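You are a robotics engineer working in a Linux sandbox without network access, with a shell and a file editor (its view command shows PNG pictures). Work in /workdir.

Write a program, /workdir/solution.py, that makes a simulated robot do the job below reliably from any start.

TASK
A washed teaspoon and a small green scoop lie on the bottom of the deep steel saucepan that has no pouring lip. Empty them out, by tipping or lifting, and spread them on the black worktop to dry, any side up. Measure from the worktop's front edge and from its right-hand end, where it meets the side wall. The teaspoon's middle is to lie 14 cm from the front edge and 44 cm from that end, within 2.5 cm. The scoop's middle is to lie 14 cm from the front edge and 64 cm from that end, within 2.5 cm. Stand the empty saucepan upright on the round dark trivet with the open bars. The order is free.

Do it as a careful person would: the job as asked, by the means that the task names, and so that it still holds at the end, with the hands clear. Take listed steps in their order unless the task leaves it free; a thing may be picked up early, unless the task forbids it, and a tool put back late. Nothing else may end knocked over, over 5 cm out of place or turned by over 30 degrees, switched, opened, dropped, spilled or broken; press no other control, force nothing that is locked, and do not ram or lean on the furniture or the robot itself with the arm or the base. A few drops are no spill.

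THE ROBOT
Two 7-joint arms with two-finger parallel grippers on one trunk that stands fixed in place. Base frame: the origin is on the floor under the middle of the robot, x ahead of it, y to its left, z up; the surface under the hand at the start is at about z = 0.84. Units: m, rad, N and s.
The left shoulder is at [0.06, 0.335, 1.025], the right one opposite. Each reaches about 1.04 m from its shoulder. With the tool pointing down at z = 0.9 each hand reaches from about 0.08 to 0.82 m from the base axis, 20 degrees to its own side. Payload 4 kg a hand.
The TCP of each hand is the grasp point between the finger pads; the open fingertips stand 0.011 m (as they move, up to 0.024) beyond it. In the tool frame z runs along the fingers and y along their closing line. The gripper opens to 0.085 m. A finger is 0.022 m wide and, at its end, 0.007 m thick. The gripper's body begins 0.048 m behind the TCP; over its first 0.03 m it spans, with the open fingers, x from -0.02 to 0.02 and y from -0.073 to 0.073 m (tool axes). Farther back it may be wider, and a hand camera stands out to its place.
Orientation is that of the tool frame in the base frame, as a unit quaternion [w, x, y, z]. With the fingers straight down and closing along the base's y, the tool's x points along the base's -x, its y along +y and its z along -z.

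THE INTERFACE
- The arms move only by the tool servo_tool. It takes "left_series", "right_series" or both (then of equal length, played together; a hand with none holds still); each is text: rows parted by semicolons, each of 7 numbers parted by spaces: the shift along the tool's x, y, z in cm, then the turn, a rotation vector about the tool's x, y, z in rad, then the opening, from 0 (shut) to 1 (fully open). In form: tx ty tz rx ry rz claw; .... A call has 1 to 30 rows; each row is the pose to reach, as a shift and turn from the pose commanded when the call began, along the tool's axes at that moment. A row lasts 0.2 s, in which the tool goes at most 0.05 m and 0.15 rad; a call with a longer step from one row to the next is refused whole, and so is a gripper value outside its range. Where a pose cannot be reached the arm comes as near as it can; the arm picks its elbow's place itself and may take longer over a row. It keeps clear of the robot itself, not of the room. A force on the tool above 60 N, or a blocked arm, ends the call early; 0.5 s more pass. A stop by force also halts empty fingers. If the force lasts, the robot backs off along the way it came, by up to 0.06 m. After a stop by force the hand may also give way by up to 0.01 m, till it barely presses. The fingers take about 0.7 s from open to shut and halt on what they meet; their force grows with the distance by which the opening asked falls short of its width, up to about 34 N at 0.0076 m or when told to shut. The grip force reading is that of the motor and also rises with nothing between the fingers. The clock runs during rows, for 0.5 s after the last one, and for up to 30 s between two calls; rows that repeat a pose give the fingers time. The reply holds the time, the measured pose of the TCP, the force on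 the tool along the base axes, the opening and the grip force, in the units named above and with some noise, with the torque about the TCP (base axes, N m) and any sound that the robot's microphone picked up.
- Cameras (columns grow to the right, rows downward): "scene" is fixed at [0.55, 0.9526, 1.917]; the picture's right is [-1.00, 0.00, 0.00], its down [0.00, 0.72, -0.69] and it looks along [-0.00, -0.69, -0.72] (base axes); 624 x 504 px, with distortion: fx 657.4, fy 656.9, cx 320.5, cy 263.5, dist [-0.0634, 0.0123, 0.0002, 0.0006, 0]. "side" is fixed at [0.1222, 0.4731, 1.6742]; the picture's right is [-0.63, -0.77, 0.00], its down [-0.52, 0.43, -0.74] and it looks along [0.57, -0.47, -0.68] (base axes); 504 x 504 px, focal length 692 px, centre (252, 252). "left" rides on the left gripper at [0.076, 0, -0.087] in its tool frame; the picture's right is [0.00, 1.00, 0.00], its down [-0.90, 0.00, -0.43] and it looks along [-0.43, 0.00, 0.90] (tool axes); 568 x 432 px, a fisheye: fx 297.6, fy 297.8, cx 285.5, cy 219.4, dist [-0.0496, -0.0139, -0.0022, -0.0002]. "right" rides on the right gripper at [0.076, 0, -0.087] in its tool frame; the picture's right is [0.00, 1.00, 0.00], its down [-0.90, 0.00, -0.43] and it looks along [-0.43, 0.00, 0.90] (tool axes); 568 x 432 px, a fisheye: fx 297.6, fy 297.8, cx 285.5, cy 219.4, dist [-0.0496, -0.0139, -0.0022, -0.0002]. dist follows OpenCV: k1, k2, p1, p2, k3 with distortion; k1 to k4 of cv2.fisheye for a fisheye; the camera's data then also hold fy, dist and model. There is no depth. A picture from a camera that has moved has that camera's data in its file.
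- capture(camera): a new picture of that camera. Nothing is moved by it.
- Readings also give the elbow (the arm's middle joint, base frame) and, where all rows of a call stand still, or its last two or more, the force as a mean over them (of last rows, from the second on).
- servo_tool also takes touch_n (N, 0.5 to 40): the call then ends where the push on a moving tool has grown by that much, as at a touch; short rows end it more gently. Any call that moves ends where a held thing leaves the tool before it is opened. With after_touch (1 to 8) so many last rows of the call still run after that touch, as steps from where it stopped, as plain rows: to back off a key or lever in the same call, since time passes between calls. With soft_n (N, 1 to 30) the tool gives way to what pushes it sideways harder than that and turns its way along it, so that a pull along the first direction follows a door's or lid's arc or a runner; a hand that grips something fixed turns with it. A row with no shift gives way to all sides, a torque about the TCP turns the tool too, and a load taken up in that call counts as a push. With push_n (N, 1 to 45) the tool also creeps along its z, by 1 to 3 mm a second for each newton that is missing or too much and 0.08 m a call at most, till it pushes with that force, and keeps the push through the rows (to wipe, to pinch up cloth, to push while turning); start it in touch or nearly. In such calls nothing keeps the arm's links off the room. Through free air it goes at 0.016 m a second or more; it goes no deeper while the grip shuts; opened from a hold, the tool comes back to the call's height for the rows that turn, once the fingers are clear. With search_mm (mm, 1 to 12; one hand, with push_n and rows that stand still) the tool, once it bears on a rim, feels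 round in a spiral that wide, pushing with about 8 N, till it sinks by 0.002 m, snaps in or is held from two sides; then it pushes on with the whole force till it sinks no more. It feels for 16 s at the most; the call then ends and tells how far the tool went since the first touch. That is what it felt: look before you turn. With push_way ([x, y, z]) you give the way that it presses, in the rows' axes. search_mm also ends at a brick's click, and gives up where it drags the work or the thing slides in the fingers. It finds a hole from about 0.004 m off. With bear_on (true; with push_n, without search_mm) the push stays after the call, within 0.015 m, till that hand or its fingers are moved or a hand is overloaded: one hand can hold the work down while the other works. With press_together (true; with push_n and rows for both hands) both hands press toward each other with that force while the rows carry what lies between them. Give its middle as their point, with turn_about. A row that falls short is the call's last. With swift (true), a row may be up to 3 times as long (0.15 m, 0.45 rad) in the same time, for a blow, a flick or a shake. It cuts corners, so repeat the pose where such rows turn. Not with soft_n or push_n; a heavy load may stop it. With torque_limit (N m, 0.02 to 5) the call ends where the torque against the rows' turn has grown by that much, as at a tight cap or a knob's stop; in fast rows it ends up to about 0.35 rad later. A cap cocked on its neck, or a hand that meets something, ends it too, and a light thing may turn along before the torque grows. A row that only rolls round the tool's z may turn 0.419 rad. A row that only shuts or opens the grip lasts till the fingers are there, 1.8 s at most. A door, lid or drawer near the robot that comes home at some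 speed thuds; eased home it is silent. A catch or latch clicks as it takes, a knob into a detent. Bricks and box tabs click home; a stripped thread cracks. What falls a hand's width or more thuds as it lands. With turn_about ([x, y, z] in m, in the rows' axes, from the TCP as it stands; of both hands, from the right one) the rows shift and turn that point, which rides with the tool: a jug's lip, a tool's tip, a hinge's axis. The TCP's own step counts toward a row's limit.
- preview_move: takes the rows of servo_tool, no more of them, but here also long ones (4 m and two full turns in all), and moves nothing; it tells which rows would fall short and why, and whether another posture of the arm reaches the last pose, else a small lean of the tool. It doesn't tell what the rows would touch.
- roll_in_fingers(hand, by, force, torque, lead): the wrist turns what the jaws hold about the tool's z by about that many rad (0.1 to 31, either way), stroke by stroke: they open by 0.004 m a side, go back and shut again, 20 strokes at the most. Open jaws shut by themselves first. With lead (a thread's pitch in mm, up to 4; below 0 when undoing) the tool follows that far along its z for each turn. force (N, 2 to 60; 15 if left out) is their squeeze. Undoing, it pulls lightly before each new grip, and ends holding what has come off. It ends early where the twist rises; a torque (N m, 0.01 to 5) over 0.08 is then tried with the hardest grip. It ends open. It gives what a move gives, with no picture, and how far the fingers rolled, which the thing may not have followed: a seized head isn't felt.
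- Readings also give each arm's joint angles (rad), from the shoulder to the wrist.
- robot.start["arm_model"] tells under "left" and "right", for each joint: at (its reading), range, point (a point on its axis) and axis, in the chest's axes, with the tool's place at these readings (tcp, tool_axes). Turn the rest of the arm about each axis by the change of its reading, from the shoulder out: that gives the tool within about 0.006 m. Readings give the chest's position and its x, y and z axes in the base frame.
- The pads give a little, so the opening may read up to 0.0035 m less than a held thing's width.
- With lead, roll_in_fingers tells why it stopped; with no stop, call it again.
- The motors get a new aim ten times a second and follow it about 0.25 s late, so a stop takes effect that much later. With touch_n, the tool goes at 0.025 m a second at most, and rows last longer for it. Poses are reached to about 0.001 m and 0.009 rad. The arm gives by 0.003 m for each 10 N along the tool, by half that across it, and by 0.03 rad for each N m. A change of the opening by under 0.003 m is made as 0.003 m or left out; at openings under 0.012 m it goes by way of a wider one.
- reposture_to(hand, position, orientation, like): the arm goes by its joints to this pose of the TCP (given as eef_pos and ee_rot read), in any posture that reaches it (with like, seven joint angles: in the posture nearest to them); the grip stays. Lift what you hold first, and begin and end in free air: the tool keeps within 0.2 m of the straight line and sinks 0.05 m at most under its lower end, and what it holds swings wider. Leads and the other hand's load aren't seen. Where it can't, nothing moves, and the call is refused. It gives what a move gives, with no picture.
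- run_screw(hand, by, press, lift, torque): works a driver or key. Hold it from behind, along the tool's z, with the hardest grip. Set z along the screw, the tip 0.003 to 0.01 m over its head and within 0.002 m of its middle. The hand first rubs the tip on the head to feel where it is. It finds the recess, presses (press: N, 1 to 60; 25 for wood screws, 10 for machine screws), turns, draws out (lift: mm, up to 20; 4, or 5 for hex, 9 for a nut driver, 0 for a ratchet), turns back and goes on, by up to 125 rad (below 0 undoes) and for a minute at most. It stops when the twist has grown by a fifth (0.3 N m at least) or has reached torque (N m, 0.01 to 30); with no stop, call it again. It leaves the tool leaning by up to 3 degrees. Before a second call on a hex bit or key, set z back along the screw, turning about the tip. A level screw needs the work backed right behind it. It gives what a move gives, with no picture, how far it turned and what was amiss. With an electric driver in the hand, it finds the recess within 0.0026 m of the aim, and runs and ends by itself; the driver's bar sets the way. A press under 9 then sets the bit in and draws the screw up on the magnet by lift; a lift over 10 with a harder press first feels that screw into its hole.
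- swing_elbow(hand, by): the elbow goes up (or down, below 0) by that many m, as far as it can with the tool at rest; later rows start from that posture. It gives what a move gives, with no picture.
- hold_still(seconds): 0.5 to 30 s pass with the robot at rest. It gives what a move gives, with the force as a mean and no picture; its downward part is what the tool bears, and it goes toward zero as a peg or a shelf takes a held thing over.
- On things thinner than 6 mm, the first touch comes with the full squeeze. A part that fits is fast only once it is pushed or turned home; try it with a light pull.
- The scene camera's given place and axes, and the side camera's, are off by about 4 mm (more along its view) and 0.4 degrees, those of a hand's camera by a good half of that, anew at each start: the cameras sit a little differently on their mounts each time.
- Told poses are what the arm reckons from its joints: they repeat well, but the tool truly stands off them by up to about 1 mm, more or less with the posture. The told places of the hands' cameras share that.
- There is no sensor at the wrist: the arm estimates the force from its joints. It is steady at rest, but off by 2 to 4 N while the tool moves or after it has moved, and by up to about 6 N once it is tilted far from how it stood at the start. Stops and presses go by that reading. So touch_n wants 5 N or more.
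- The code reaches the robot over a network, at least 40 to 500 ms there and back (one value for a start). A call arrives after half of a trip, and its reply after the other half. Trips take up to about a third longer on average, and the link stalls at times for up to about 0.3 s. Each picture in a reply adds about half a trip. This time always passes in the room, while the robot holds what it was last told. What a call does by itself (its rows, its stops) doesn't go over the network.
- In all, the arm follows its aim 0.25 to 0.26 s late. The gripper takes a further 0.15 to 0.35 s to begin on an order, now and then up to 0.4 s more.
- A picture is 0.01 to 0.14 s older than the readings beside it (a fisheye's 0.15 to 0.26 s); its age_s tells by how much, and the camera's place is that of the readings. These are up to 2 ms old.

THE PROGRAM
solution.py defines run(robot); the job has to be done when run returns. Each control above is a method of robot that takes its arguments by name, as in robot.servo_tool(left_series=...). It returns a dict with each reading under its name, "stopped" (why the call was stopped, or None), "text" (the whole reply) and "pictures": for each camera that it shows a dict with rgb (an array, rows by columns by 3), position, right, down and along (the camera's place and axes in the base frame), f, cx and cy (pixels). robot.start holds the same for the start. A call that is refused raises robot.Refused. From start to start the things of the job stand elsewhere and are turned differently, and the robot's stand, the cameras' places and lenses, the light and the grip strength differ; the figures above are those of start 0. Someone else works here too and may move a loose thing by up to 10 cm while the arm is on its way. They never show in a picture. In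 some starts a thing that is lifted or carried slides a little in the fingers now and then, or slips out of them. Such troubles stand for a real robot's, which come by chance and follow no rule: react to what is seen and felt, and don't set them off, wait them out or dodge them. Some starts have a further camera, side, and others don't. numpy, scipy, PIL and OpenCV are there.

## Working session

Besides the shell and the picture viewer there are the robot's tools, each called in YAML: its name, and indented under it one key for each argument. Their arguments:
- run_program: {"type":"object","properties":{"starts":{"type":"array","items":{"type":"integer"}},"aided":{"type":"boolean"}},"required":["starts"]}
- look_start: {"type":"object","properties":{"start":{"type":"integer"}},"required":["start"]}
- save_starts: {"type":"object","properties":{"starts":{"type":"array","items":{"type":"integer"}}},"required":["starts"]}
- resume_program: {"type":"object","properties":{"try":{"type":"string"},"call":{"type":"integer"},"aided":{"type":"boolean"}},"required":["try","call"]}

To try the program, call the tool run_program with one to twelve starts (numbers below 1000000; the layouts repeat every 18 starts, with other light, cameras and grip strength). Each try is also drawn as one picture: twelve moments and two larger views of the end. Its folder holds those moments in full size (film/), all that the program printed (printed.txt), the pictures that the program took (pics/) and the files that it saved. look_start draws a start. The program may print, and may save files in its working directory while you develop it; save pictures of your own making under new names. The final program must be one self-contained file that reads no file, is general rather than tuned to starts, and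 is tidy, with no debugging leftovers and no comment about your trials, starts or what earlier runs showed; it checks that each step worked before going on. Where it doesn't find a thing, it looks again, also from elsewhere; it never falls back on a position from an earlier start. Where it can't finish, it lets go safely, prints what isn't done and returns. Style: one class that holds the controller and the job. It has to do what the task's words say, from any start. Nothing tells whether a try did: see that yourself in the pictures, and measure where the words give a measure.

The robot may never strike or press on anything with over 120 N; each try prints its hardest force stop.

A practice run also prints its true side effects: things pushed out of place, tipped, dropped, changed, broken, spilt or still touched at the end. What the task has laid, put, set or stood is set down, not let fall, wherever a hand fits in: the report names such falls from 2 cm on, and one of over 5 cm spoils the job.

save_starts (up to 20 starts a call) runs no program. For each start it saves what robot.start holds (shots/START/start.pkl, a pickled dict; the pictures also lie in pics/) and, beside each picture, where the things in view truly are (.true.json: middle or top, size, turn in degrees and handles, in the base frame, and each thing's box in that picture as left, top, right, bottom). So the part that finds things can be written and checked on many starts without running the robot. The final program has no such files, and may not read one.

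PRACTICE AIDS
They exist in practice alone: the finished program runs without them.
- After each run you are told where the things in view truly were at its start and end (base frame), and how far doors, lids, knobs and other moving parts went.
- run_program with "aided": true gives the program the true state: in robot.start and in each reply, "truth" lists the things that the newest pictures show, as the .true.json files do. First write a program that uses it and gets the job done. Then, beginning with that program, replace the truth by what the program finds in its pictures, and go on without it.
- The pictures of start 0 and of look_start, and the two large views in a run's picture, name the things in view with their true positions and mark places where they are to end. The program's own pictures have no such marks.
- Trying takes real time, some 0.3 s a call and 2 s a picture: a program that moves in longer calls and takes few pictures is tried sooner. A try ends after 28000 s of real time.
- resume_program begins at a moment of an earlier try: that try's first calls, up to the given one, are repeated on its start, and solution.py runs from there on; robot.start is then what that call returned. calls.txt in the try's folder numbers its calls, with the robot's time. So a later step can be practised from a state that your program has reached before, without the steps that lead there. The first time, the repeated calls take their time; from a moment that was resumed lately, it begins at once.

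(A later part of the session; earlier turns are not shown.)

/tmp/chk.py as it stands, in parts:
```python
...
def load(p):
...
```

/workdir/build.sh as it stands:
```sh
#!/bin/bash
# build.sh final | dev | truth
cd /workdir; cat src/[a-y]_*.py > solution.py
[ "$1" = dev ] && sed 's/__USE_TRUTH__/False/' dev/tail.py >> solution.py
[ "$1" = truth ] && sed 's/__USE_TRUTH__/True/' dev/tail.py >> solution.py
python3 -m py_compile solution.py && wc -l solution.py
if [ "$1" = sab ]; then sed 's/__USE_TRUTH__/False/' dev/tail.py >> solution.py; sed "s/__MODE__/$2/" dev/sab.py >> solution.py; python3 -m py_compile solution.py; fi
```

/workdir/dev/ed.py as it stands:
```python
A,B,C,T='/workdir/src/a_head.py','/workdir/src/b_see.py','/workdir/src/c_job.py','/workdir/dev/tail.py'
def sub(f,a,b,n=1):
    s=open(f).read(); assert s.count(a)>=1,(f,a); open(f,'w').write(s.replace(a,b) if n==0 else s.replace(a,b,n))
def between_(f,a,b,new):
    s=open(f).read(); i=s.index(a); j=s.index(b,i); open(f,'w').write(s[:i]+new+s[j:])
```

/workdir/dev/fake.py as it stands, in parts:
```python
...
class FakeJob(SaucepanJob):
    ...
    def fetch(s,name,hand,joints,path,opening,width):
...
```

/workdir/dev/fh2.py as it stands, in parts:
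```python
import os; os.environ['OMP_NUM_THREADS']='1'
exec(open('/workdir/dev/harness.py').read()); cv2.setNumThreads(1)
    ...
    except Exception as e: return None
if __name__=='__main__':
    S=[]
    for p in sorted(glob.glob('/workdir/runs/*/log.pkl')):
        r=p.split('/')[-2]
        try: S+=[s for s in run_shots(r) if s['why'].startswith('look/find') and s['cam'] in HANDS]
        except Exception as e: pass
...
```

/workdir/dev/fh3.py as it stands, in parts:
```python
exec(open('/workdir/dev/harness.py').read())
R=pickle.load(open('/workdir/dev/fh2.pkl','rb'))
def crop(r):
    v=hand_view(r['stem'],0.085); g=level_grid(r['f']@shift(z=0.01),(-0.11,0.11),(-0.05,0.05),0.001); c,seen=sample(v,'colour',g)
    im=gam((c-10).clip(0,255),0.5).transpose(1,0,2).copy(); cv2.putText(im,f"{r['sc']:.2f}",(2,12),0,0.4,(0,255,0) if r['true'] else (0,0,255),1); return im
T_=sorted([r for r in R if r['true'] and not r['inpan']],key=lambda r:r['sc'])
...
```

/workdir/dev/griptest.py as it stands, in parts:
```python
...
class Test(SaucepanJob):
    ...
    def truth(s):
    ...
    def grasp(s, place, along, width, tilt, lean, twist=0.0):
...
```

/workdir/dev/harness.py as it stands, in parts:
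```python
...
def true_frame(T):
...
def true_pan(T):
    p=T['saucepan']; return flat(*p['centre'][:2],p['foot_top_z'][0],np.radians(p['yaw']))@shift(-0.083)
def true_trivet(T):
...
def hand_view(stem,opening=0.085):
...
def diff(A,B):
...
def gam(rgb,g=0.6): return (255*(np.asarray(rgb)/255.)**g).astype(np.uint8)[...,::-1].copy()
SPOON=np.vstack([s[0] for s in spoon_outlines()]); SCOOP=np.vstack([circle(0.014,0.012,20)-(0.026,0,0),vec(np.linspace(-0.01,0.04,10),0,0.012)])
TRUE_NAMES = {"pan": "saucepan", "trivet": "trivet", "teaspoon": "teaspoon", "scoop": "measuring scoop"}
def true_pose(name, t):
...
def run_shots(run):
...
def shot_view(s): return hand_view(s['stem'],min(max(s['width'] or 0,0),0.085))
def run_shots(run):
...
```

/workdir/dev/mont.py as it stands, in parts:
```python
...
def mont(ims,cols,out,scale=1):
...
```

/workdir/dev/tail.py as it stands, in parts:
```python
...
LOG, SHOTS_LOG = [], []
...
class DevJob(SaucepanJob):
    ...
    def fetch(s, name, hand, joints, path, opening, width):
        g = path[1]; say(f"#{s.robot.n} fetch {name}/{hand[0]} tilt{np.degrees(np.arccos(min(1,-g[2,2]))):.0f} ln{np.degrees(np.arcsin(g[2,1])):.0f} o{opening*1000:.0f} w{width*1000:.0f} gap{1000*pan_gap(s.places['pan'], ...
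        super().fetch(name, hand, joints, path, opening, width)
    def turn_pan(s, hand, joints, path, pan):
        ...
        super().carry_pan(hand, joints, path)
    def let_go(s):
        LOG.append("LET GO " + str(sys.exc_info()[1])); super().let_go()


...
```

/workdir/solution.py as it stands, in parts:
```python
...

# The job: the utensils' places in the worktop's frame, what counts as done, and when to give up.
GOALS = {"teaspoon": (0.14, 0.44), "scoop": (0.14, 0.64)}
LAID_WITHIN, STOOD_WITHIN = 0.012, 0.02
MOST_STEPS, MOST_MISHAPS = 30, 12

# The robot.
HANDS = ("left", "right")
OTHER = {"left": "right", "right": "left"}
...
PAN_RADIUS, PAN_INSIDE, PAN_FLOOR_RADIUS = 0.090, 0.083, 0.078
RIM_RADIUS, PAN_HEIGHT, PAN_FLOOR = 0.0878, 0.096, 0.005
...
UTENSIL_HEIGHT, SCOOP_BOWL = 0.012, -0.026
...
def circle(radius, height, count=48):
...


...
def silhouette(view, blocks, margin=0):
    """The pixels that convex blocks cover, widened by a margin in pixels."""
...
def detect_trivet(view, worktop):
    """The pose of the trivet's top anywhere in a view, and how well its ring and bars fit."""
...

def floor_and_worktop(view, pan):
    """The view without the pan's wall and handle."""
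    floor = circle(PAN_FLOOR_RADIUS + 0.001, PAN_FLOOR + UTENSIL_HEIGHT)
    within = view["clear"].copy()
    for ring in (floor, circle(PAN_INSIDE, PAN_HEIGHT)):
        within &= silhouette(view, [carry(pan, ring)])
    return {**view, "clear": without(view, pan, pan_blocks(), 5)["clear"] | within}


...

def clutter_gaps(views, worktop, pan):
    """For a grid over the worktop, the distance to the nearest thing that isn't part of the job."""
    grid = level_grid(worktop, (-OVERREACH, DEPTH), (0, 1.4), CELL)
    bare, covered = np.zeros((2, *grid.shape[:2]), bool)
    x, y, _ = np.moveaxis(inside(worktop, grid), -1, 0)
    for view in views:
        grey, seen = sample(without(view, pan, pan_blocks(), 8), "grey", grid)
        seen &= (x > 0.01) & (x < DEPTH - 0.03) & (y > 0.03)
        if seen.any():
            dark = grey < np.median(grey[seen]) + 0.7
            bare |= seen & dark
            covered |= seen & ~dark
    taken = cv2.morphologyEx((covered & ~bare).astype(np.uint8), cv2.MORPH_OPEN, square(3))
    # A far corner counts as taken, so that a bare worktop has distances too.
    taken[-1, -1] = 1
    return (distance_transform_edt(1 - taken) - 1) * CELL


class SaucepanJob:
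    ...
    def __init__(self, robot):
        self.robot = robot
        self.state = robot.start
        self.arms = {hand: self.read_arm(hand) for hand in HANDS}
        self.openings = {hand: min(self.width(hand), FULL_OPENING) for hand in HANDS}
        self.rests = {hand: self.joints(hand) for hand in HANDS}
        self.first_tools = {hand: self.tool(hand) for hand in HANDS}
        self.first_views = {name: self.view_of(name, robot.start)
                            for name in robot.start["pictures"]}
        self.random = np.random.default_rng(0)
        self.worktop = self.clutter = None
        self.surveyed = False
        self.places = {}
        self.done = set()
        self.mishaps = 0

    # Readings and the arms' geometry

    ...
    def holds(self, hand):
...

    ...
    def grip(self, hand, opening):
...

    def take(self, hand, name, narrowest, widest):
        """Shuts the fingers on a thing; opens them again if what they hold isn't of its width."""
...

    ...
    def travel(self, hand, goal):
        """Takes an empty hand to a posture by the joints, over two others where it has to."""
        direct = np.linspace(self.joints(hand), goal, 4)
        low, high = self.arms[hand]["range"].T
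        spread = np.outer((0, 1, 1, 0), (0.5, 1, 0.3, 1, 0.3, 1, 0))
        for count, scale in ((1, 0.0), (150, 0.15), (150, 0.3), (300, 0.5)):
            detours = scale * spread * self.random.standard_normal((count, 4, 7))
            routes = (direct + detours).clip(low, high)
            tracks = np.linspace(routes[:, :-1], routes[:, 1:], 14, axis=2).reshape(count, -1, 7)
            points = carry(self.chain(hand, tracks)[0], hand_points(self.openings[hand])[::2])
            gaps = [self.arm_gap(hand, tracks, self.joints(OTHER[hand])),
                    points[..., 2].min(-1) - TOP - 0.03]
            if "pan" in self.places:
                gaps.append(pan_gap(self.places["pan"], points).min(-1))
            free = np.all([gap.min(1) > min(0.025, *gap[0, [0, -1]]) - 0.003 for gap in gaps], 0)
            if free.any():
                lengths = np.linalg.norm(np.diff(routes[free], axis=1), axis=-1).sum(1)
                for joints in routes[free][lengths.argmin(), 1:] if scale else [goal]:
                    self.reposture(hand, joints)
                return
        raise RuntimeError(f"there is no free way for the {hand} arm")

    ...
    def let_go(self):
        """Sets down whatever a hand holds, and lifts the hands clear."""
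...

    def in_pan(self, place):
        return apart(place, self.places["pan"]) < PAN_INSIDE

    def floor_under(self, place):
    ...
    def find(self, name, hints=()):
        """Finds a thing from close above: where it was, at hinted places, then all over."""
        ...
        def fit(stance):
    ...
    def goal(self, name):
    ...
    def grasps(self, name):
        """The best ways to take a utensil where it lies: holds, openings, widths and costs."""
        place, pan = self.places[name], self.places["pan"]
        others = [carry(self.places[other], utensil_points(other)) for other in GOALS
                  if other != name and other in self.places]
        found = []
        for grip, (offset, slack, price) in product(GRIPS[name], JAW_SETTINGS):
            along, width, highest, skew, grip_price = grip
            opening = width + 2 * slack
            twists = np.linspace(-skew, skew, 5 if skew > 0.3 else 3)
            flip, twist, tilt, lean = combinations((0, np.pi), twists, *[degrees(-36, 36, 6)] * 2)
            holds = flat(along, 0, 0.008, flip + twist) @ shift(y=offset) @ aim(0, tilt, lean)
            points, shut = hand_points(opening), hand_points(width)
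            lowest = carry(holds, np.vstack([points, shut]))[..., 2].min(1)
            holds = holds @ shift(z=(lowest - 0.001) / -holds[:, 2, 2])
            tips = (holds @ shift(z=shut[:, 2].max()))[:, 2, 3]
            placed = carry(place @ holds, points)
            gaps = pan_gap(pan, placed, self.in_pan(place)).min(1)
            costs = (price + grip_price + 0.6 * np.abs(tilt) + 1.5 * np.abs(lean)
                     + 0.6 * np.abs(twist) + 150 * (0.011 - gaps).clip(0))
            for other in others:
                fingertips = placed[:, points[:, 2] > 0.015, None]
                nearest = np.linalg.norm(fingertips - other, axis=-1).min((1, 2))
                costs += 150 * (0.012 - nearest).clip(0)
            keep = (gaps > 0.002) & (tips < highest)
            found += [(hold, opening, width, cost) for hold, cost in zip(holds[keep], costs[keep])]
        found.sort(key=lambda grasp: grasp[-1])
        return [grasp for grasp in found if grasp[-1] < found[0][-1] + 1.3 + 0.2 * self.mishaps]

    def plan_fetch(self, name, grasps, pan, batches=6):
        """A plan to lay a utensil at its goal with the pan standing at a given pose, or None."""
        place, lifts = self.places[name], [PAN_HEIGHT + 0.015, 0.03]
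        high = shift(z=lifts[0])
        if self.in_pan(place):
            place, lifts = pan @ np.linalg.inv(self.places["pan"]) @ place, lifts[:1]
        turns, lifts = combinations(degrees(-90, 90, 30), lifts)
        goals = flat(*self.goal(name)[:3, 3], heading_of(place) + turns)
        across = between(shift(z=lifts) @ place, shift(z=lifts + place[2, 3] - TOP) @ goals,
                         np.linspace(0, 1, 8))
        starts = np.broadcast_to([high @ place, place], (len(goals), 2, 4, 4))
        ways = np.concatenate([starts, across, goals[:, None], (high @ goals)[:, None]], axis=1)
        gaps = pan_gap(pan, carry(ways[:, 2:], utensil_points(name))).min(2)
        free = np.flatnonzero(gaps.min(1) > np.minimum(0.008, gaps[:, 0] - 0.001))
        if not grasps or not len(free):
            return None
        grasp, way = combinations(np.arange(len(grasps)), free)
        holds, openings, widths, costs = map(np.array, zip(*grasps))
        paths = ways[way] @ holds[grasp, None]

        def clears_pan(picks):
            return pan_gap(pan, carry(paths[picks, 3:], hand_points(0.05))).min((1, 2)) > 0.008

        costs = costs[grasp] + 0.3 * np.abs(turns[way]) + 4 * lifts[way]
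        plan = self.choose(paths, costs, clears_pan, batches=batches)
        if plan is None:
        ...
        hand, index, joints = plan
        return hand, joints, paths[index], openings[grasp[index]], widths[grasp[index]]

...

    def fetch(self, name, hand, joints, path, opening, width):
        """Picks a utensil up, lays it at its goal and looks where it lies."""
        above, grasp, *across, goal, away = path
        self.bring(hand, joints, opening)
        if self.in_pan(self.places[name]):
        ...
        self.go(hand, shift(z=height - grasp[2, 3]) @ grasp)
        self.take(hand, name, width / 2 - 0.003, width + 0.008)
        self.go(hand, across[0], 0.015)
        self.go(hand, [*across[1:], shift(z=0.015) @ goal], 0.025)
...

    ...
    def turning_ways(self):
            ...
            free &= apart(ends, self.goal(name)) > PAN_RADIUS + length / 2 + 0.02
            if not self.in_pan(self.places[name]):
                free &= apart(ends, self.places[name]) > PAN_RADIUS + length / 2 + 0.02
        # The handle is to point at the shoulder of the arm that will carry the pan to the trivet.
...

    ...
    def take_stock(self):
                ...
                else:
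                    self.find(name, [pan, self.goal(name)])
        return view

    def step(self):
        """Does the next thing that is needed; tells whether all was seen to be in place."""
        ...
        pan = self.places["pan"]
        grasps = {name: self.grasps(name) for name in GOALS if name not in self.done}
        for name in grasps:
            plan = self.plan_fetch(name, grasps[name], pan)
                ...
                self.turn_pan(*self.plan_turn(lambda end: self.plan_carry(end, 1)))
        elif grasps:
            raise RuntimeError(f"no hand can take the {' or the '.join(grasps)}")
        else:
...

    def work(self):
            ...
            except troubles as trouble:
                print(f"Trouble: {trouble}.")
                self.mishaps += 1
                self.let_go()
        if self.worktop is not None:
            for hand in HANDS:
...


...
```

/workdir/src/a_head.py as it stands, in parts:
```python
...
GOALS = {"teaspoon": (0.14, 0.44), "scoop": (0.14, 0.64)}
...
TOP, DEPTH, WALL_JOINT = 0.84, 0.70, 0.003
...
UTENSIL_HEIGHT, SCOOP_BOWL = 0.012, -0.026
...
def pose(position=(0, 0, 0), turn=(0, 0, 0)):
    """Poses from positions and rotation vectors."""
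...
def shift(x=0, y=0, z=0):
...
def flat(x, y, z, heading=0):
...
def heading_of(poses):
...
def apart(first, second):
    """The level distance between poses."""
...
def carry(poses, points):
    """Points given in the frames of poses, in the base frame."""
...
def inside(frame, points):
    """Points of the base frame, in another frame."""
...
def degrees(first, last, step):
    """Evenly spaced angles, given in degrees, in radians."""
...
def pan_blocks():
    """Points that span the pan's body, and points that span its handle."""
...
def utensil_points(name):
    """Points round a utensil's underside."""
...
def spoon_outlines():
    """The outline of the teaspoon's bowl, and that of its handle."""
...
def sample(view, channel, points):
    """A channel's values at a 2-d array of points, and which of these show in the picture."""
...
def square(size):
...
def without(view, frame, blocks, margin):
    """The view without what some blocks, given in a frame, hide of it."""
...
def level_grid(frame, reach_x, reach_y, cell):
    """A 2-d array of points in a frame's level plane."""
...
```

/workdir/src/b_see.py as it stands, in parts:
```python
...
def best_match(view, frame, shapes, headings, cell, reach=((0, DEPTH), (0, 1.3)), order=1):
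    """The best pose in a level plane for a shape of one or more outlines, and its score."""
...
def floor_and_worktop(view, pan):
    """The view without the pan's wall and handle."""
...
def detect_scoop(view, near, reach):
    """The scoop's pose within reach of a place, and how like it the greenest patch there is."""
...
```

View /workdir/dev/o.png

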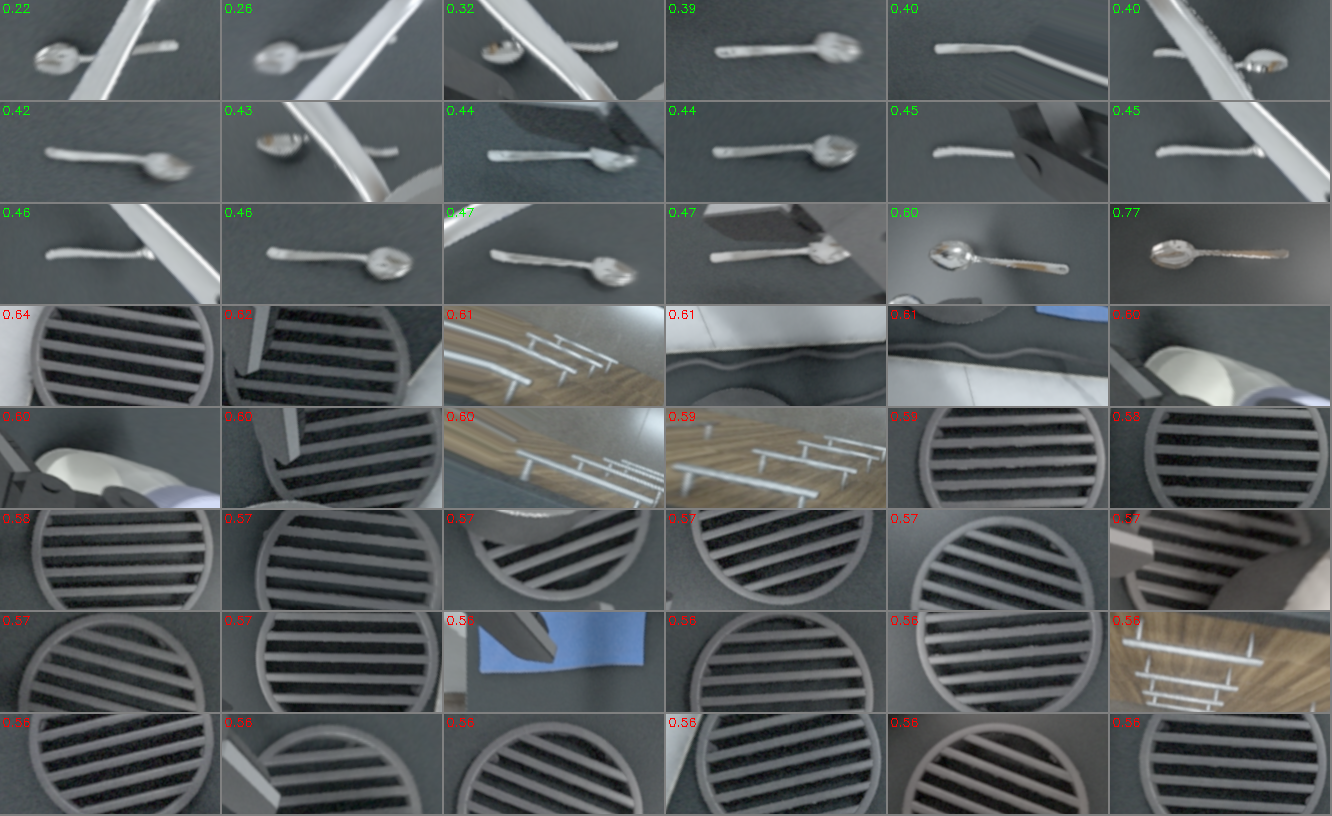

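```bash
cd /workdir && cat > dev/fh4.py <<'E'
import os; os.environ['OMP_NUM_THREADS']='1'
exec(open('/workdir/dev/harness.py').read()); cv2.setNumThreads(1)
from multiprocessing import Pool
def on_worktop(view, worktop, near, reach, lift=0.5, cell=0.002):
    x, y, z = inside(worktop, near[:3, 3])
    window = np.clip(np.add.outer((x, y), (-reach - 0.07, reach + 0.07)), 0.005, ((DEPTH,), (np.inf,)))
    top = worktop @ shift(z=z + UTENSIL_HEIGHT)
    grey, seen = sample(view, "grey", level_grid(top, *window, 0.01))
    if not seen.any(): return near, 0.0
    green = cv2.dilate((cv2.blur(view["green"], (5, 5)) > 1.0).astype(np.uint8), square(9))
    view = {**view, "grey": np.maximum(view["grey"], np.median(grey[seen]) + lift),"clear": view["clear"] & (1 - green)}
    found, score = best_match(view, top, spoon_outlines(), degrees(0, 356, 4), cell, window)
    return found @ shift(z=-UTENSIL_HEIGHT), score
def job(s):
    try:
        v=shot_view(s); W=s['worktop']; P=s['places']
        if 'pan' not in P or W is None: return None
        pan=true_pose('pan',s['truth']['saucepan']) if 'saucepan' in s['truth'] else P['pan']
        v=without(v,pan,pan_blocks(),5)
        ax=v['axes'].T@np.array([0,-0.17,1]); spot=v['place']+ax*(TOP-v['place'][2])/ax[2]
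        f,sc=on_worktop(v,W,flat(*spot[:2],TOP),0.16)
        t=s['truth'].get('teaspoon'); tp=t and true_pose('teaspoon',t); true=t is not None and apart(f,tp)<0.02
        vis=None
        if t and apart(tp,pan)>0.09: vis=(apart(tp,pose(spot)),sample(v,'grey',carry(tp[None],utensil_points('teaspoon')))[1].mean())
        return dict(stem=s['stem'],f=f,sc=sc,true=true,inpan=False,w=inside(W,f[:3,3]),tilt=t and t['tilt'],vis=vis,err=diff(f,tp) if true else None)
    except Exception as e: print(repr(e)); return None
if __name__=='__main__':
    stems={r['stem'] for r in pickle.load(open('/workdir/dev/fh2.pkl','rb'))}; S=[]
    for p in sorted(glob.glob('/workdir/runs/*/log.pkl')):
        try: S+=[s for s in run_shots(p.split('/')[-2]) if s['stem'] in stems]
        except Exception as e: pass
    with Pool(2) as p: R=[r for r in p.map(job,S,8) if r]
    pickle.dump(R,open('/workdir/dev/fh4.pkl','wb')); print(len(R))
E
cat > dev/fh5.py <<'E'
import pickle,numpy as np
np.set_printoptions(precision=2,suppress=True,linewidth=200)
R=pickle.load(open('/workdir/dev/fh4.pkl','rb')); pc=lambda a:np.percentile(a,[0,2,10,50,90,98,100],axis=0)
for nm,sel in (('centred visible',lambda r:r['vis'] and r['vis'][0]<0.06 and r['vis'][1]>0.9),('centred part',lambda r:r['vis'] and r['vis'][0]<0.06 and r['vis'][1]<=0.9),('off visible',lambda r:r['vis'] and 0.06<=r['vis'][0]<0.2 and r['vis'][1]>0.9),('off part',lambda r:r['vis'] and 0.06<=r['vis'][0]<0.2 and 0.5<r['vis'][1]<=0.9)):
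    X=[r for r in R if sel(r)]; T=[r for r in X if r['true']]
    if T: print(nm,len(X),'true',len(T),'flipped',sum(abs(r['err'][5])>30 for r in T),pc([r['sc'] for r in T]),'err',np.abs([r['err'] for r in T])[:,[0,1,5]].mean(0))
F=[r for r in R if not r['true']]; print('false',len(F),pc([r['sc'] for r in F]))
for r in sorted(F,key=lambda r:-r['sc'])[:8]: print(r['stem'][14:],round(float(r['sc']),2),r['w'][:2],r['vis'],r['tilt'])
E
time python3 dev/fh4.py | sort | uniq -c; python3 dev/fh5.py
```

```text
      1 618
centred visible 50 true 50 flipped 0 [0.5  0.53 0.59 0.74 0.8  0.83 0.83] err [2.46 1.58 1.81]
centred part 1 true 1 flipped 0 [0.64 0.64 0.64 0.64 0.64 0.64 0.64] err [0.5 1.9 4.2]
off visible 27 true 26 flipped 4 [0.28 0.28 0.31 0.46 0.57 0.69 0.77] err [ 4.11  3.2  27.97]
off part 20 true 13 flipped 7 [0.27 0.27 0.27 0.38 0.64 0.66 0.67] err [ 6.6   2.36 94.41]
false 433 [0.   0.   0.05 0.17 0.39 0.45 0.54]
020_start7/pics/176_right 0.54 [0.16 0.58] (np.float64(0.22413140686039285), np.float64(0.17777777777777778)) 0
035_start14/pics/653_left 0.48 [0.69 0.77] (np.float64(0.4541312453896795), np.float64(0.0)) 13
035_start14/pics/996_left 0.47 [0.69 0.62] (np.float64(0.4545170650261098), np.float64(0.0)) 13
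035_start14/pics/396_left 0.47 [0.69 0.77] (np.float64(0.4552091890589758), np.float64(0.0)) 13
035_start14/pics/793_left 0.46 [0.69 0.62] (np.float64(0.4550631886038846), np.float64(0.0)) 13
035_start14/pics/723_left 0.46 [0.69 0.77] (np.float64(0.45527476613543444), np.float64(0.0)) 13
018_start3/pics/086_right 0.46 [0.7  0.44] (np.float64(0.40019356694166686), np.float64(0.0)) 0
035_start14/pics/861_left 0.45 [0.69 0.79] (np.float64(0.45374665806054215), np.float64(0.0)) 13
real	5m51.110s
user	11m29.334s
sys	0m2.028s
```

```bash
cd /workdir && cat > dev/fh6.py <<'E'
exec(open('/workdir/dev/harness.py').read())
R=pickle.load(open('/workdir/dev/fh4.pkl','rb'))
def crop(r):
    v=hand_view(r['stem'],0.085); g=level_grid(r['f']@shift(z=0.01),(-0.11,0.11),(-0.04,0.04),0.001); c,seen=sample(v,'colour',g)
    im=gam((c-10).clip(0,255),0.5).transpose(1,0,2).copy(); cv2.putText(im,f"{r['sc']:.2f}",(2,12),0,0.4,(0,255,0) if r['true'] else (0,0,255),1); return im
T_=sorted([r for r in R if r['true'] and r['vis'] and r['vis'][1]>0.9 and r['vis'][0]<0.06],key=lambda r:r['sc'])
O=sorted([r for r in R if r['true'] and r['vis'] and r['vis'][1]>0.9 and 0.2>r['vis'][0]>0.06],key=lambda r:r['sc'])
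F=[];seen=set()
for r in sorted([r for r in R if not r['true'] and r['sc']>0.3 and r['w'][0]<0.66],key=lambda r:-r['sc']):
    k=(r['stem'].split('/')[3].split('_')[1],round(r['w'][0]/0.1),round(r['w'][1]/0.1))
    if k not in seen: seen.add(k); F.append(r)
print(len(F),len(T_),sum(not r['true'] and r['sc']>0.3 and r['w'][0]<0.66 for r in R))
mont([crop(r) for r in T_[:6]+O[:6]+F[:18]],6,'/workdir/dev/o.png',1)
E
python3 dev/fh6.py
```

```text
19 50 55
```

View /workdir/dev/o.png

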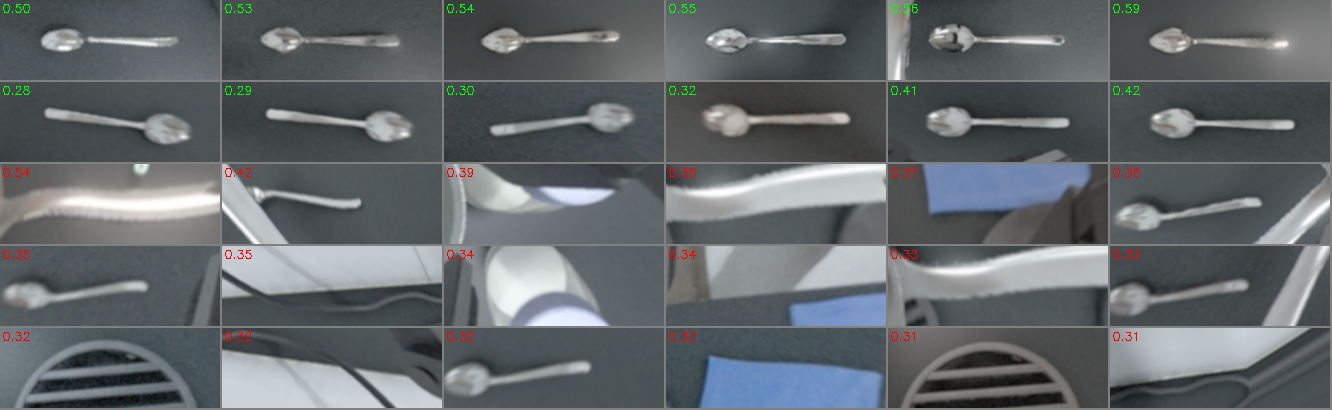

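```bash
cd /workdir && cat > dev/fh7.py <<'E'
src=open('/workdir/dev/fh4.py').read().split("if __name__")[0].replace("0.005, ((DEPTH,), (np.inf,)))","((0.005,),(0.02,)), ((DEPTH-0.02,), (np.inf,)))").replace("flat(*spot[:2],TOP),0.16)","flat(*spot[:2],TOP),0.16,*s['par'])")
exec(src)
if __name__=='__main__':
    R=pickle.load(open('/workdir/dev/fh4.pkl','rb'))
    cen={r['stem'] for r in sorted([r for r in R if r['vis'] and r['vis'][0]<0.06],key=lambda r:r['sc'])[:25]}
    off={r['stem'] for r in R if r['vis'] and 0.06<r['vis'][0]<0.2 and r['vis'][1]>0.9}
    fal={r['stem'] for r in R if not r['true'] and r['sc']>0.3 and r['w'][0]<0.66 and (not r['vis'] or r['vis'][1]==0)}
    S=[]
    for p in sorted(glob.glob('/workdir/runs/*/log.pkl')):
        try: S+=[s for s in run_shots(p.split('/')[-2]) if s['stem'] in cen|off|fal]
        except Exception as e: pass
    pc=lambda a:np.percentile(a,[0,10,50,90,100]).round(2)
    for par in ((0.5,0.002),(0.3,0.002),(0.3,0.0015),(0.15,0.0015)):
        t0=time.time()
        with Pool(2) as p: X=p.map(job,[{**s,'par':par} for s in S],4)
        print(par,'cen',pc([r['sc']*r['true'] for r in X if r['stem'] in cen]),'off',pc([r['sc']*r['true'] for r in X if r['stem'] in off]),'false',pc([r['sc'] for r in X if r['stem'] in fal]),len(fal),round(time.time()-t0),flush=True)
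E
python3 dev/fh7.py
```

```text
(0.5, 0.002) cen [0.5  0.54 0.69 0.72 0.74] off [0.   0.3  0.45 0.56 0.77] false [0.2  0.23 0.24 0.34 0.38] 19 39
(0.3, 0.002) cen [0.6  0.63 0.8  0.83 0.85] off [0.   0.33 0.49 0.61 0.83] false [0.23 0.25 0.26 0.42 0.45] 19 40
(0.3, 0.0015) cen [0.45 0.52 0.74 0.82 0.82] off [0.   0.33 0.47 0.59 0.77] false [0.2  0.22 0.24 0.37 0.4 ] 19 60
(0.15, 0.0015) cen [0.45 0.58 0.8  0.85 0.86] off [0.   0.35 0.48 0.61 0.8 ] false [0.24 0.25 0.26 0.41 0.43] 19 60
```

```bash
cd /workdir && cat > dev/fh8.py <<'E'
exec(open('/workdir/dev/harness.py').read())
S=[s for s in run_shots('035_start14') if s['why'].startswith('look/find') and 'measuring scoop' in s['truth'] and s['truth']['measuring scoop']['tilt']>30 and 'saucepan' in s['truth']]
ims=[]
for s in S:
    v=shot_view(s); pan=s['places']['pan']; t=s['truth']['measuring scoop']; tp=true_pose('scoop',t)
    if apart(pose(v['place']),pan)>0.13: continue
    vv=floor_and_worktop(v,pan); f,sc=detect_scoop(vv,pan@shift(z=0.005),0.05)
    g=level_grid(flat(*tp[:2,3],0.857,heading_of(tp)),(-0.06,0.06),(-0.04,0.04),0.0006); c,seen=sample(vv,'colour',g); c[~seen]*=0.5
    im=gam((c-10).clip(0,255),0.8).transpose(1,0,2).copy(); cv2.putText(im,f"#{s['n']} t{t['tilt']} {sc:.2f}",(2,12),0,0.4,(0,0,255),1); ims.append(im)
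mont(ims[:18],6,'/workdir/dev/o.png',1); print(len(ims))
E
python3 dev/fh8.py
```

```text
16
```

View /workdir/dev/o.png

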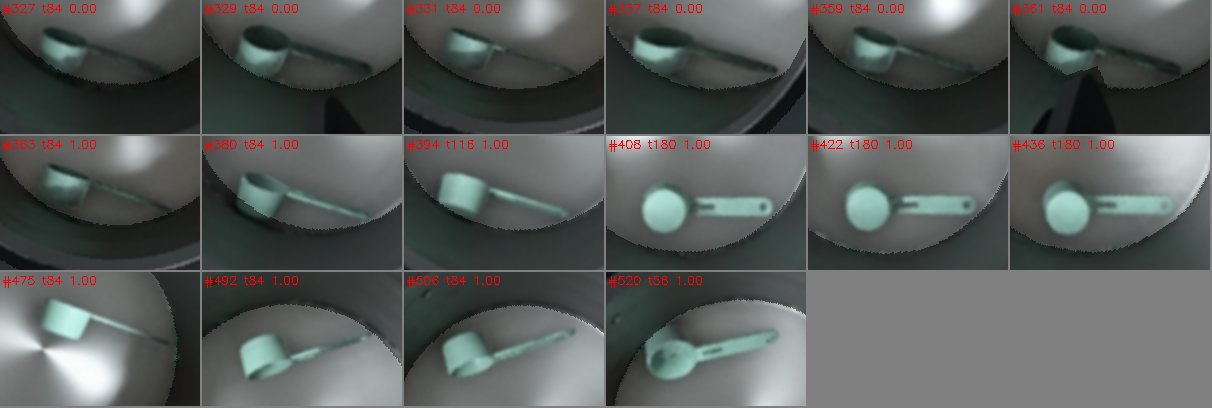

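```bash
cd /workdir && cat > dev/fh9.py <<'E'
exec(open('/workdir/dev/harness.py').read())
for i in range(18):
    T=truth(i); W=true_frame(T); p=inside(W,true_pan(T)[:3,3])[:2]; out=[]
    for g in GOALS.values():
        seg=np.linspace(p,g,30); best=(9,'')
        for k,t in T.items():
            if 'centre' in t and k not in ('saucepan','teaspoon','measuring scoop') and 0.83<t.get('foot_top_z',[0])[0]<0.87:
                c=inside(W,np.array(t['centre']))[:2]; d=np.linalg.norm(seg-c,axis=1).min()-max(t['size'][:2])/2
                if k!='trivet': best=min(best,(round(d,2),k[:10],round(t['foot_top_z'][1]-TOP,2)))
        out.append((round(np.linalg.norm(p-g),2),best))
    print(i,p.round(2),str(out).replace('np.float64',''))
E
python3 dev/fh9.py; sed -n 1,200p dev/fake.py | cut -c1-200 | head -70
```

```text
0 [0.34 0.64] [((0.28), ((0.22), 'milk powde', 0.11)), ((0.2), ((0.22), 'milk powde', 0.11))]
1 [0.34 0.64] [((0.28), ((0.22), 'milk powde', 0.11)), ((0.2), ((0.22), 'milk powde', 0.11))]
2 [0.34 0.64] [((0.28), ((0.22), 'milk powde', 0.11)), ((0.2), ((0.22), 'milk powde', 0.11))]
3 [0.34 0.64] [((0.28), ((0.26), 'kettle bas', 0.02)), ((0.2), ((0.44), 'kettle bas', 0.02))]
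4 [0.34 0.64] [((0.28), ((0.22), 'milk powde', 0.11)), ((0.2), ((0.22), 'milk powde', 0.11))]
5 [0.34 0.64] [((0.28), (9, '')), ((0.2), (9, ''))]
6 [0.34 0.64] [((0.28), (9, '')), ((0.2), (9, ''))]
7 [0.34 0.64] [((0.28), ((0.26), 'kettle bas', 0.02)), ((0.2), ((0.44), 'kettle bas', 0.02))]
8 [0.34 0.64] [((0.28), ((0.22), 'milk powde', 0.11)), ((0.2), ((0.22), 'milk powde', 0.11))]
9 [0.34 0.64] [((0.28), ((0.22), 'milk powde', 0.11)), ((0.2), ((0.22), 'milk powde', 0.11))]
10 [0.34 0.64] [((0.28), ((0.22), 'milk powde', 0.11)), ((0.2), ((0.22), 'milk powde', 0.11))]
11 [0.34 0.64] [((0.28), ((0.26), 'kettle bas', 0.02)), ((0.2), ((0.44), 'kettle bas', 0.02))]
12 [0.34 0.64] [((0.28), ((0.26), 'kettle bas', 0.02)), ((0.2), ((0.44), 'kettle bas', 0.02))]
13 [0.34 0.64] [((0.28), ((0.22), 'milk powde', 0.11)), ((0.2), ((0.22), 'milk powde', 0.11))]
14 [0.34 0.64] [((0.28), ((0.26), 'kettle bas', 0.02)), ((0.2), ((0.44), 'kettle bas', 0.02))]
15 [0.34 0.64] [((0.28), ((0.22), 'milk powde', 0.11)), ((0.2), ((0.22), 'milk powde', 0.11))]
16 [0.34 0.64] [((0.28), ((0.26), 'kettle bas', 0.02)), ((0.2), ((0.44), 'kettle bas', 0.02))]
17 [0.34 0.64] [((0.28), (9, '')), ((0.2), (9, ''))]
exec(open('/workdir/dev/harness.py').read())
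class Refused(Exception): pass
class FakeRobot:
    Refused=Refused
    def __init__(s,i):
        s.start=pickle.load(open(f'/workdir/shots/{i}/start.pkl','rb')); s.st=dict(s.start); T=truth(i); s.T=T
        s.F=true_frame(T); s.P={'pan':true_pan(T),'trivet':true_trivet(T)}
        for n,m in (('teaspoon','teaspoon'),('scoop','measuring scoop')): s.P[n]=flat(*T[m]['centre'][:2],0.845,np.radians(T[m]['yaw']+180))
        s.held=None; s.t=0; s.log=[]; s.minwall=9
    def setq(s,h,q):
        T=s.job.chain(h,q)[0]; x,y,z,w=Rotation.from_matrix(T[:3,:3]).as_quat()
        s.st={**s.st,h+'_joint angles':q.tolist(),h+'_eef_pos':T[:3,3].tolist(),h+'_ee_rot':[w,x,y,z],'stopped':None}
        if s.held and s.held[0]==h:
            for n,rel in s.held[1].items(): s.P[n]=T@rel
    def hold_still(s,seconds): return s.st
    def reposture_to(s,hand,position,orientation,like):
        s.t+=0.5+np.abs(np.array(like)-s.st[hand+'_joint angles']).max()/0.33; s.setq(hand,np.array(like)); return s.st
    def servo_tool(s,left_series=None,right_series=None,touch_n=None):
        h='left' if left_series else 'right'; rows=np.array([[float(x) for x in r.split()] for r in (left_series or right_series).split(';')])
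        T0=tool_of(s.st,h); q=np.array(s.st[h+'_joint angles']); assert len(rows)<=30; prev=np.eye(4)
        for r in rows:
            P=pose(r[:3]/100,r[3:6]); D=np.linalg.inv(prev)@P; prev=P; assert np.linalg.norm(D[:3,3])<=0.05 and np.linalg.norm(turn_of(D))<=0.15
            s.t+=max(0.2,np.linalg.norm(D[:3,3])/0.025 if touch_n else 0)
            T=T0@P
            low=carry(T,hand_points(s.st[h+'_width']))[:,2].min()
            fl=0.845 if apart(T,s.P['pan'])<0.08 else 0.84
            if touch_n and low<fl: s.st={**s.st,'stopped':'touch'}; break
            q,e=s.job.solve(h,q,T,6); lim=s.job.arms[h]['range']
            if e>0.003 or (q<lim[:,0]).any() or (q>lim[:,1]).any(): print('   !!! servo trouble',e,q)
            s.setq(h,q)
        s.t+=0.8; w=rows[-1,6]*0.085; T=tool_of(s.st,h)
        if w==0 and not s.held:
            d=inside(s.P['pan'],T[:3,3]); n=None
            if d[2]>0.04: n,w='pan',(0.02 if np.hypot(*d[:2])>0.11 else 0.004)
            else:
                n=min(GOALS,key=lambda n:np.linalg.norm(inside(T,carry(s.P[n],vec(np.linspace(-.03,.03,13),0,0.008)))[:,:2],axis=1).min()); w=0.007 if n=='teaspoon' else (0.028 if inside(s.P[n],T[:3,3
            ns=[n]+([m for m in GOALS if apart(s.P[m],s.P['pan'])<0.08] if n=='pan' else [])
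            s.held=(h,{m:np.linalg.inv(T)@s.P[m] for m in ns},w)
        elif w==0: w=s.held[2]
        elif s.held and s.held[0]==h:
            for m in s.held[1]:
                z=(0.858 if apart(s.P[m],s.P['trivet'])<0.05 else 0.84) if m=='pan' else (0.845 if apart(s.P[m],s.P['pan'])<0.08 else 0.84)
                s.P[m]=flat(*s.P[m][:2,3],z,heading_of(s.P[m]))
            s.held=None
        s.st={**s.st,h+'_width':w,h+'_wrist_force':[0,0,-6 if s.held and 'pan' in s.held[1] and s.P['pan'][2,3]>(0.859 if apart(s.P['pan'],s.P['trivet'])<0.05 else 0.841) else 0]}; return s.st
import __main__
class FakeJob(SaucepanJob):
    verbose=False
    def snap(s,c):
        s.robot.t+=0.3; v=dict(s.first_views[c]); v['place']=carry(s.tool(c),np.array([CAMERA_PLACE]))[0]; return v
    def detect(s,name,view,near=None,reach=.09):
        p=s.robot.P[name]
        return (p.copy(),True) if near is None or name in('pan','trivet') or apart(p,near)<reach+0.03 else (None,False)
    def check_pan(s,v): return s.places['pan']
    def note(s,t): s.robot.log.append(t)
    def fetch(s,name,hand,joints,path,opening,width):
        g=path[1]; s.note(f'{name}/{hand[0]} tilt{np.degrees(np.arccos(min(1,-g[2,2]))):.0f} ln{np.degrees(np.arcsin(g[2,1])):.0f} o{opening*1000:.0f} w{width*1000:.0f} gap{1000*pan_gap(s.places["pan"
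    def turn_pan(s,hand,joints,path,pan):
        d=inside(s.places['pan'],path[1][:3,3]); s.note(f'turn/{hand[0]} at{np.degrees(np.arctan2(d[1],d[0])):.0f} tilt{np.degrees(np.arccos(min(1,-path[1][2,2]))):.0f} by{np.degrees(wrap(heading_of(p
    def carry_pan(s,hand,joints,path):
        s.note(f'carry/{hand[0]} by{np.degrees(wrap(heading_of(path[-1])-heading_of(path[0]))):.0f}'); super().carry_pan(hand,joints,path)
def fake(i,prep=None):
    global refine_worktop,clutter_gaps,measure_sag,fit_pan,detect_ring
    measure_sag=lambda v,w,p:0.0; detect_ring=lambda v,w,p:(r.P["trivet"].copy(),1.0)
    fit_pan=lambda v,w,p,s:(p,1-abs(p[2,3]-r.P["pan"][2,3]),1)
    r=FakeRobot(i)
    if prep: prep(r)
    refine_worktop=lambda v,f:r.F
    def cg(views,w,p):
        g=inside(w,level_grid(w,(-0.3,DEPTH),(0,1.4),CELL)); x,y=g[...,0],g[...,1]
```

```bash
cd /workdir && cp -r src dev/src_v1 && cat > dev/e1.py <<'E'
exec(open('/workdir/dev/ed.py').read())
between_(B,'def floor_and_worktop(view, pan):','def clutter_gaps(','''def pan_floor(view, pan):
    """The view with nothing but the pan's floor."""
    floor = circle(PAN_FLOOR_RADIUS + 0.001, PAN_FLOOR + UTENSIL_HEIGHT)
    masks = [silhouette(view, [carry(pan, ring)]) for ring in (floor, circle(PAN_INSIDE, PAN_HEIGHT))]
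    return {**view, "clear": view["clear"] & masks[0] & masks[1]}


def floor_and_worktop(view, pan):
    """The view without the pan's wall and handle."""
    around = without(view, pan, pan_blocks(), 5)
    return {**view, "clear": around["clear"] | pan_floor(view, pan)["clear"]}


def without_scoop(view):
    green = cv2.dilate((cv2.blur(view["green"], (5, 5)) > 1.0).astype(np.uint8), square(9))
    return {**view, "clear": view["clear"] & (1 - green)}


def teaspoon_in_pan(view, pan):
    """The teaspoon's pose in the pan, where it shows by its fine lines, and how well these fit."""
    level = flat(*pan[:2, 3], pan[2, 3] + PAN_FLOOR + UTENSIL_HEIGHT)
    return best_match(without_scoop(pan_floor(view, pan)), level, spoon_outlines(),
                      degrees(0, 357, 3), 0.0015, ((-0.12, 0.12),) * 2, order=2)


def teaspoon_on_worktop(view, worktop, pan, near, reach):
    """The teaspoon's pose near a place, where it shows bright on dark, and how well it fits."""
    view = without_scoop(without(view, pan, pan_blocks(), 5))
    x, y, z = inside(worktop, near[:3, 3])
    level = worktop @ shift(z=z + UTENSIL_HEIGHT)
    spans = np.add.outer((np.clip(x, 0, DEPTH), max(y, 0)), (-reach - 0.07, reach + 0.07))
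    window = spans.clip([[0.005], [0.02]], [[DEPTH - 0.02], [np.inf]])
    grey, seen = sample(view, "grey", level_grid(level, *window, 0.01))
    if not seen.any():
        return near, 0.0
    # Dark things, such as the trivet's bars, are made as even as the worktop.
    view = {**view, "grey": np.maximum(view["grey"], np.median(grey[seen]) + 0.3)}
    return best_match(view, level, spoon_outlines(), degrees(0, 357, 3), 0.002, window)


def detect_scoop(view, near, reach):
    """The scoop's pose within reach of a place, and how like it the greenest patch there is."""
    cell, window = 0.001, (-reach - 0.04, reach + 0.04)
    grid = level_grid(near @ shift(z=UTENSIL_HEIGHT), window, window, cell)
    green, seen = sample(view, "green", grid)
    green = cv2.GaussianBlur(green * seen, (0, 0), 1.0)
    peak = cv2.blur(green, (9, 9)).max()
    # On its side the scoop shows only a thin, faint handle.
    for share in (0.4, 0.25, 0.15):
        mask = cv2.morphologyEx((green > share * peak).astype(np.uint8), cv2.MORPH_CLOSE, square(7))
        count, labels = cv2.connectedComponents(mask)
        if count < 2:
            break
        patch = labels == 1 + np.bincount(labels.ravel(), green.ravel())[1:].argmax()
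        depth = distance_transform_edt(patch) * cell
        bowl = grid[depth > 0.8 * depth.max()].mean(0)
        handle = grid[patch] - bowl
        length = np.linalg.norm(handle, axis=1)
        if 0.0085 < depth.max() < 0.02 and 0.035 < length.max() < 0.085:
            heading = np.arctan2(*handle[length > 0.022].mean(0)[1::-1])
            return flat(*bowl[:2], near[2, 3], heading) @ shift(-SCOOP_BOWL), min(peak / 2, 1.0)
    return near, 0.0


''')
between_(C,'''        if "pan" in self.places:
            view = floor_and_worktop''','    def in_pan(self, place):','''        pan = self.places.get("pan")
        if name == "trivet":
            view = view if pan is None else floor_and_worktop(view, pan)
            found, score = detect_trivet(view, self.worktop)
            return (found if score > 0.35 else None), score > 0.55
        near = flat(*near[:2, 3], self.floor_under(near))
        if name == "scoop":
            found, score = detect_scoop(floor_and_worktop(view, pan), near, reach)
            likely, sure = score > 0.35, score > 0.45
        else:
            found, score = teaspoon_in_pan(view, pan)
            likely, sure = score > 0.35, score > 0.45
            if not sure:
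                outside, score = teaspoon_on_worktop(view, self.worktop, pan, near, reach)
                if score > (0.45 if likely else 0.3):
                    found, likely, sure = outside, True, score > 0.52
        found[2, 3] = self.floor_under(found)
        return (found if likely else None), sure

''')
# grips
sub(C,'''        self.done = set()
        self.mishaps = 0
''','''        self.done = set()
        self.missed = {name: [] for name in GOALS}
        self.mishaps = 0
''')
sub(C,'''where it lies: holds, openings, widths and costs."""
        place, pan = self.places[name], self.places["pan"]
''','''where it lies: holds, openings, grips and costs."""
        place, pan, missed = self.places[name], self.places["pan"], self.missed[name]
''')
sub(C,'''(0.011 - gaps).clip(0))
''','''(0.011 - gaps).clip(0))
            # After a miss another grip is preferred, and fingertips that reach lower.
            costs += missed.count(grip) + 100 * tips * len(missed)
''')
sub(C,'(hold, opening, width, cost) for hold','(hold, opening, grip, cost) for hold')
sub(C,'''        holds, openings, widths, costs = map(np.array, zip(*grasps))
        paths = ways[way] @ holds[grasp, None]
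''','''        holds, openings, grips, costs = zip(*grasps)
        paths = ways[way] @ np.array(holds)[grasp, None]
''')
sub(C,'costs = costs[grasp] + 0.3','costs = np.array(costs)[grasp] + 0.3')
sub(C,'widths[grasp[index]]','grips[grasp[index]]')
sub(C,'''joints, path, opening, width):
        """Picks a utensil up, lays it at its goal and looks where it lies."""
        above, grasp, *across, goal, away = path
''','''joints, path, opening, grip):
        """Picks a utensil up, lays it at its goal and looks where it lies."""
        above, grasp, *across, goal, away = path
        width = grip[1]
''')
sub(C,'''        self.take(hand, name, width / 2 - 0.003, width + 0.008)
''','''        self.missed[name].append(grip)
        self.take(hand, name, width / 2 - 0.005, width + 0.008)
        self.missed[name].clear()
''')
# lost things
sub(C,'if not self.in_pan(self.places[name]):\n                free','if name in self.places and not self.in_pan(self.places[name]):\n                free')
sub(C,'''                else:
                    self.find(name, [pan, self.goal(name)])
        return view
''','''                    continue
                try:
                    self.find(name, [pan, self.goal(name)])
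                except RuntimeError as trouble:
                    # It may lean on the pan or be hidden by it, so the rest of the job goes on.
                    self.note(trouble)
                    self.places.pop(name, None)
        return view
''')
sub(C,'''    # The job

''','''    # The job

    def note(self, trouble):
        print(f"Trouble: {trouble}.")
        self.mishaps += 1

''')
sub(C,'''                print(f"Trouble: {trouble}.")
                self.mishaps += 1
                self.let_go()
''','''                self.note(trouble)
                self.let_go()
''')
sub(C,'''        grasps = {name: self.grasps(name) for name in GOALS if name not in self.done}
''','''        left = [name for name in GOALS if name not in self.done]
        grasps = {name: self.grasps(name) for name in left if name in self.places}
''')
sub(C,'''        elif grasps:
            raise RuntimeError(f"no hand can take the {' or the '.join(grasps)}")''','''        elif left:
            raise RuntimeError(f"no hand can take the {' or the '.join(left)}")''')
sub(A,'MOST_STEPS, MOST_MISHAPS = 30, 12','MOST_STEPS, MOST_MISHAPS = 40, 20')
sub(T,'''path, opening, width):
        g = path[1]''','''path, opening, grip):
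        width = grip[1]; g = path[1]''')
sub(T,'super().fetch(name, hand, joints, path, opening, width)','super().fetch(name, hand, joints, path, opening, grip)')
sub(T,'''    def let_go(s):
        LOG.append("LET GO " + str(sys.exc_info()[1])); super().let_go()''','''    def note(s, trouble):
        LOG.append("LET GO " + str(trouble)); super().note(trouble)''')
E
python3 dev/e1.py && ./build.sh final && awk 'length>100' solution.py; grep -n "def note\|def fetch\|super().fetch" dev/fake.py dev/fuzz.py | cut -c1-120
```

```text
1420 solution.py
    masks = [silhouette(view, [carry(pan, ring)]) for ring in (floor, circle(PAN_INSIDE, PAN_HEIGHT))]
dev/fake.py:55:    def note(s,t): s.robot.log.append(t)
dev/fake.py:56:    def fetch(s,name,hand,joints,path,opening,width):
dev/fake.py:57:        g=path[1]; s.note(f'{name}/{hand[0]} tilt{np.degrees(np.arccos(min(1,-g[2,2]))):.0f} ln{np.degree
```

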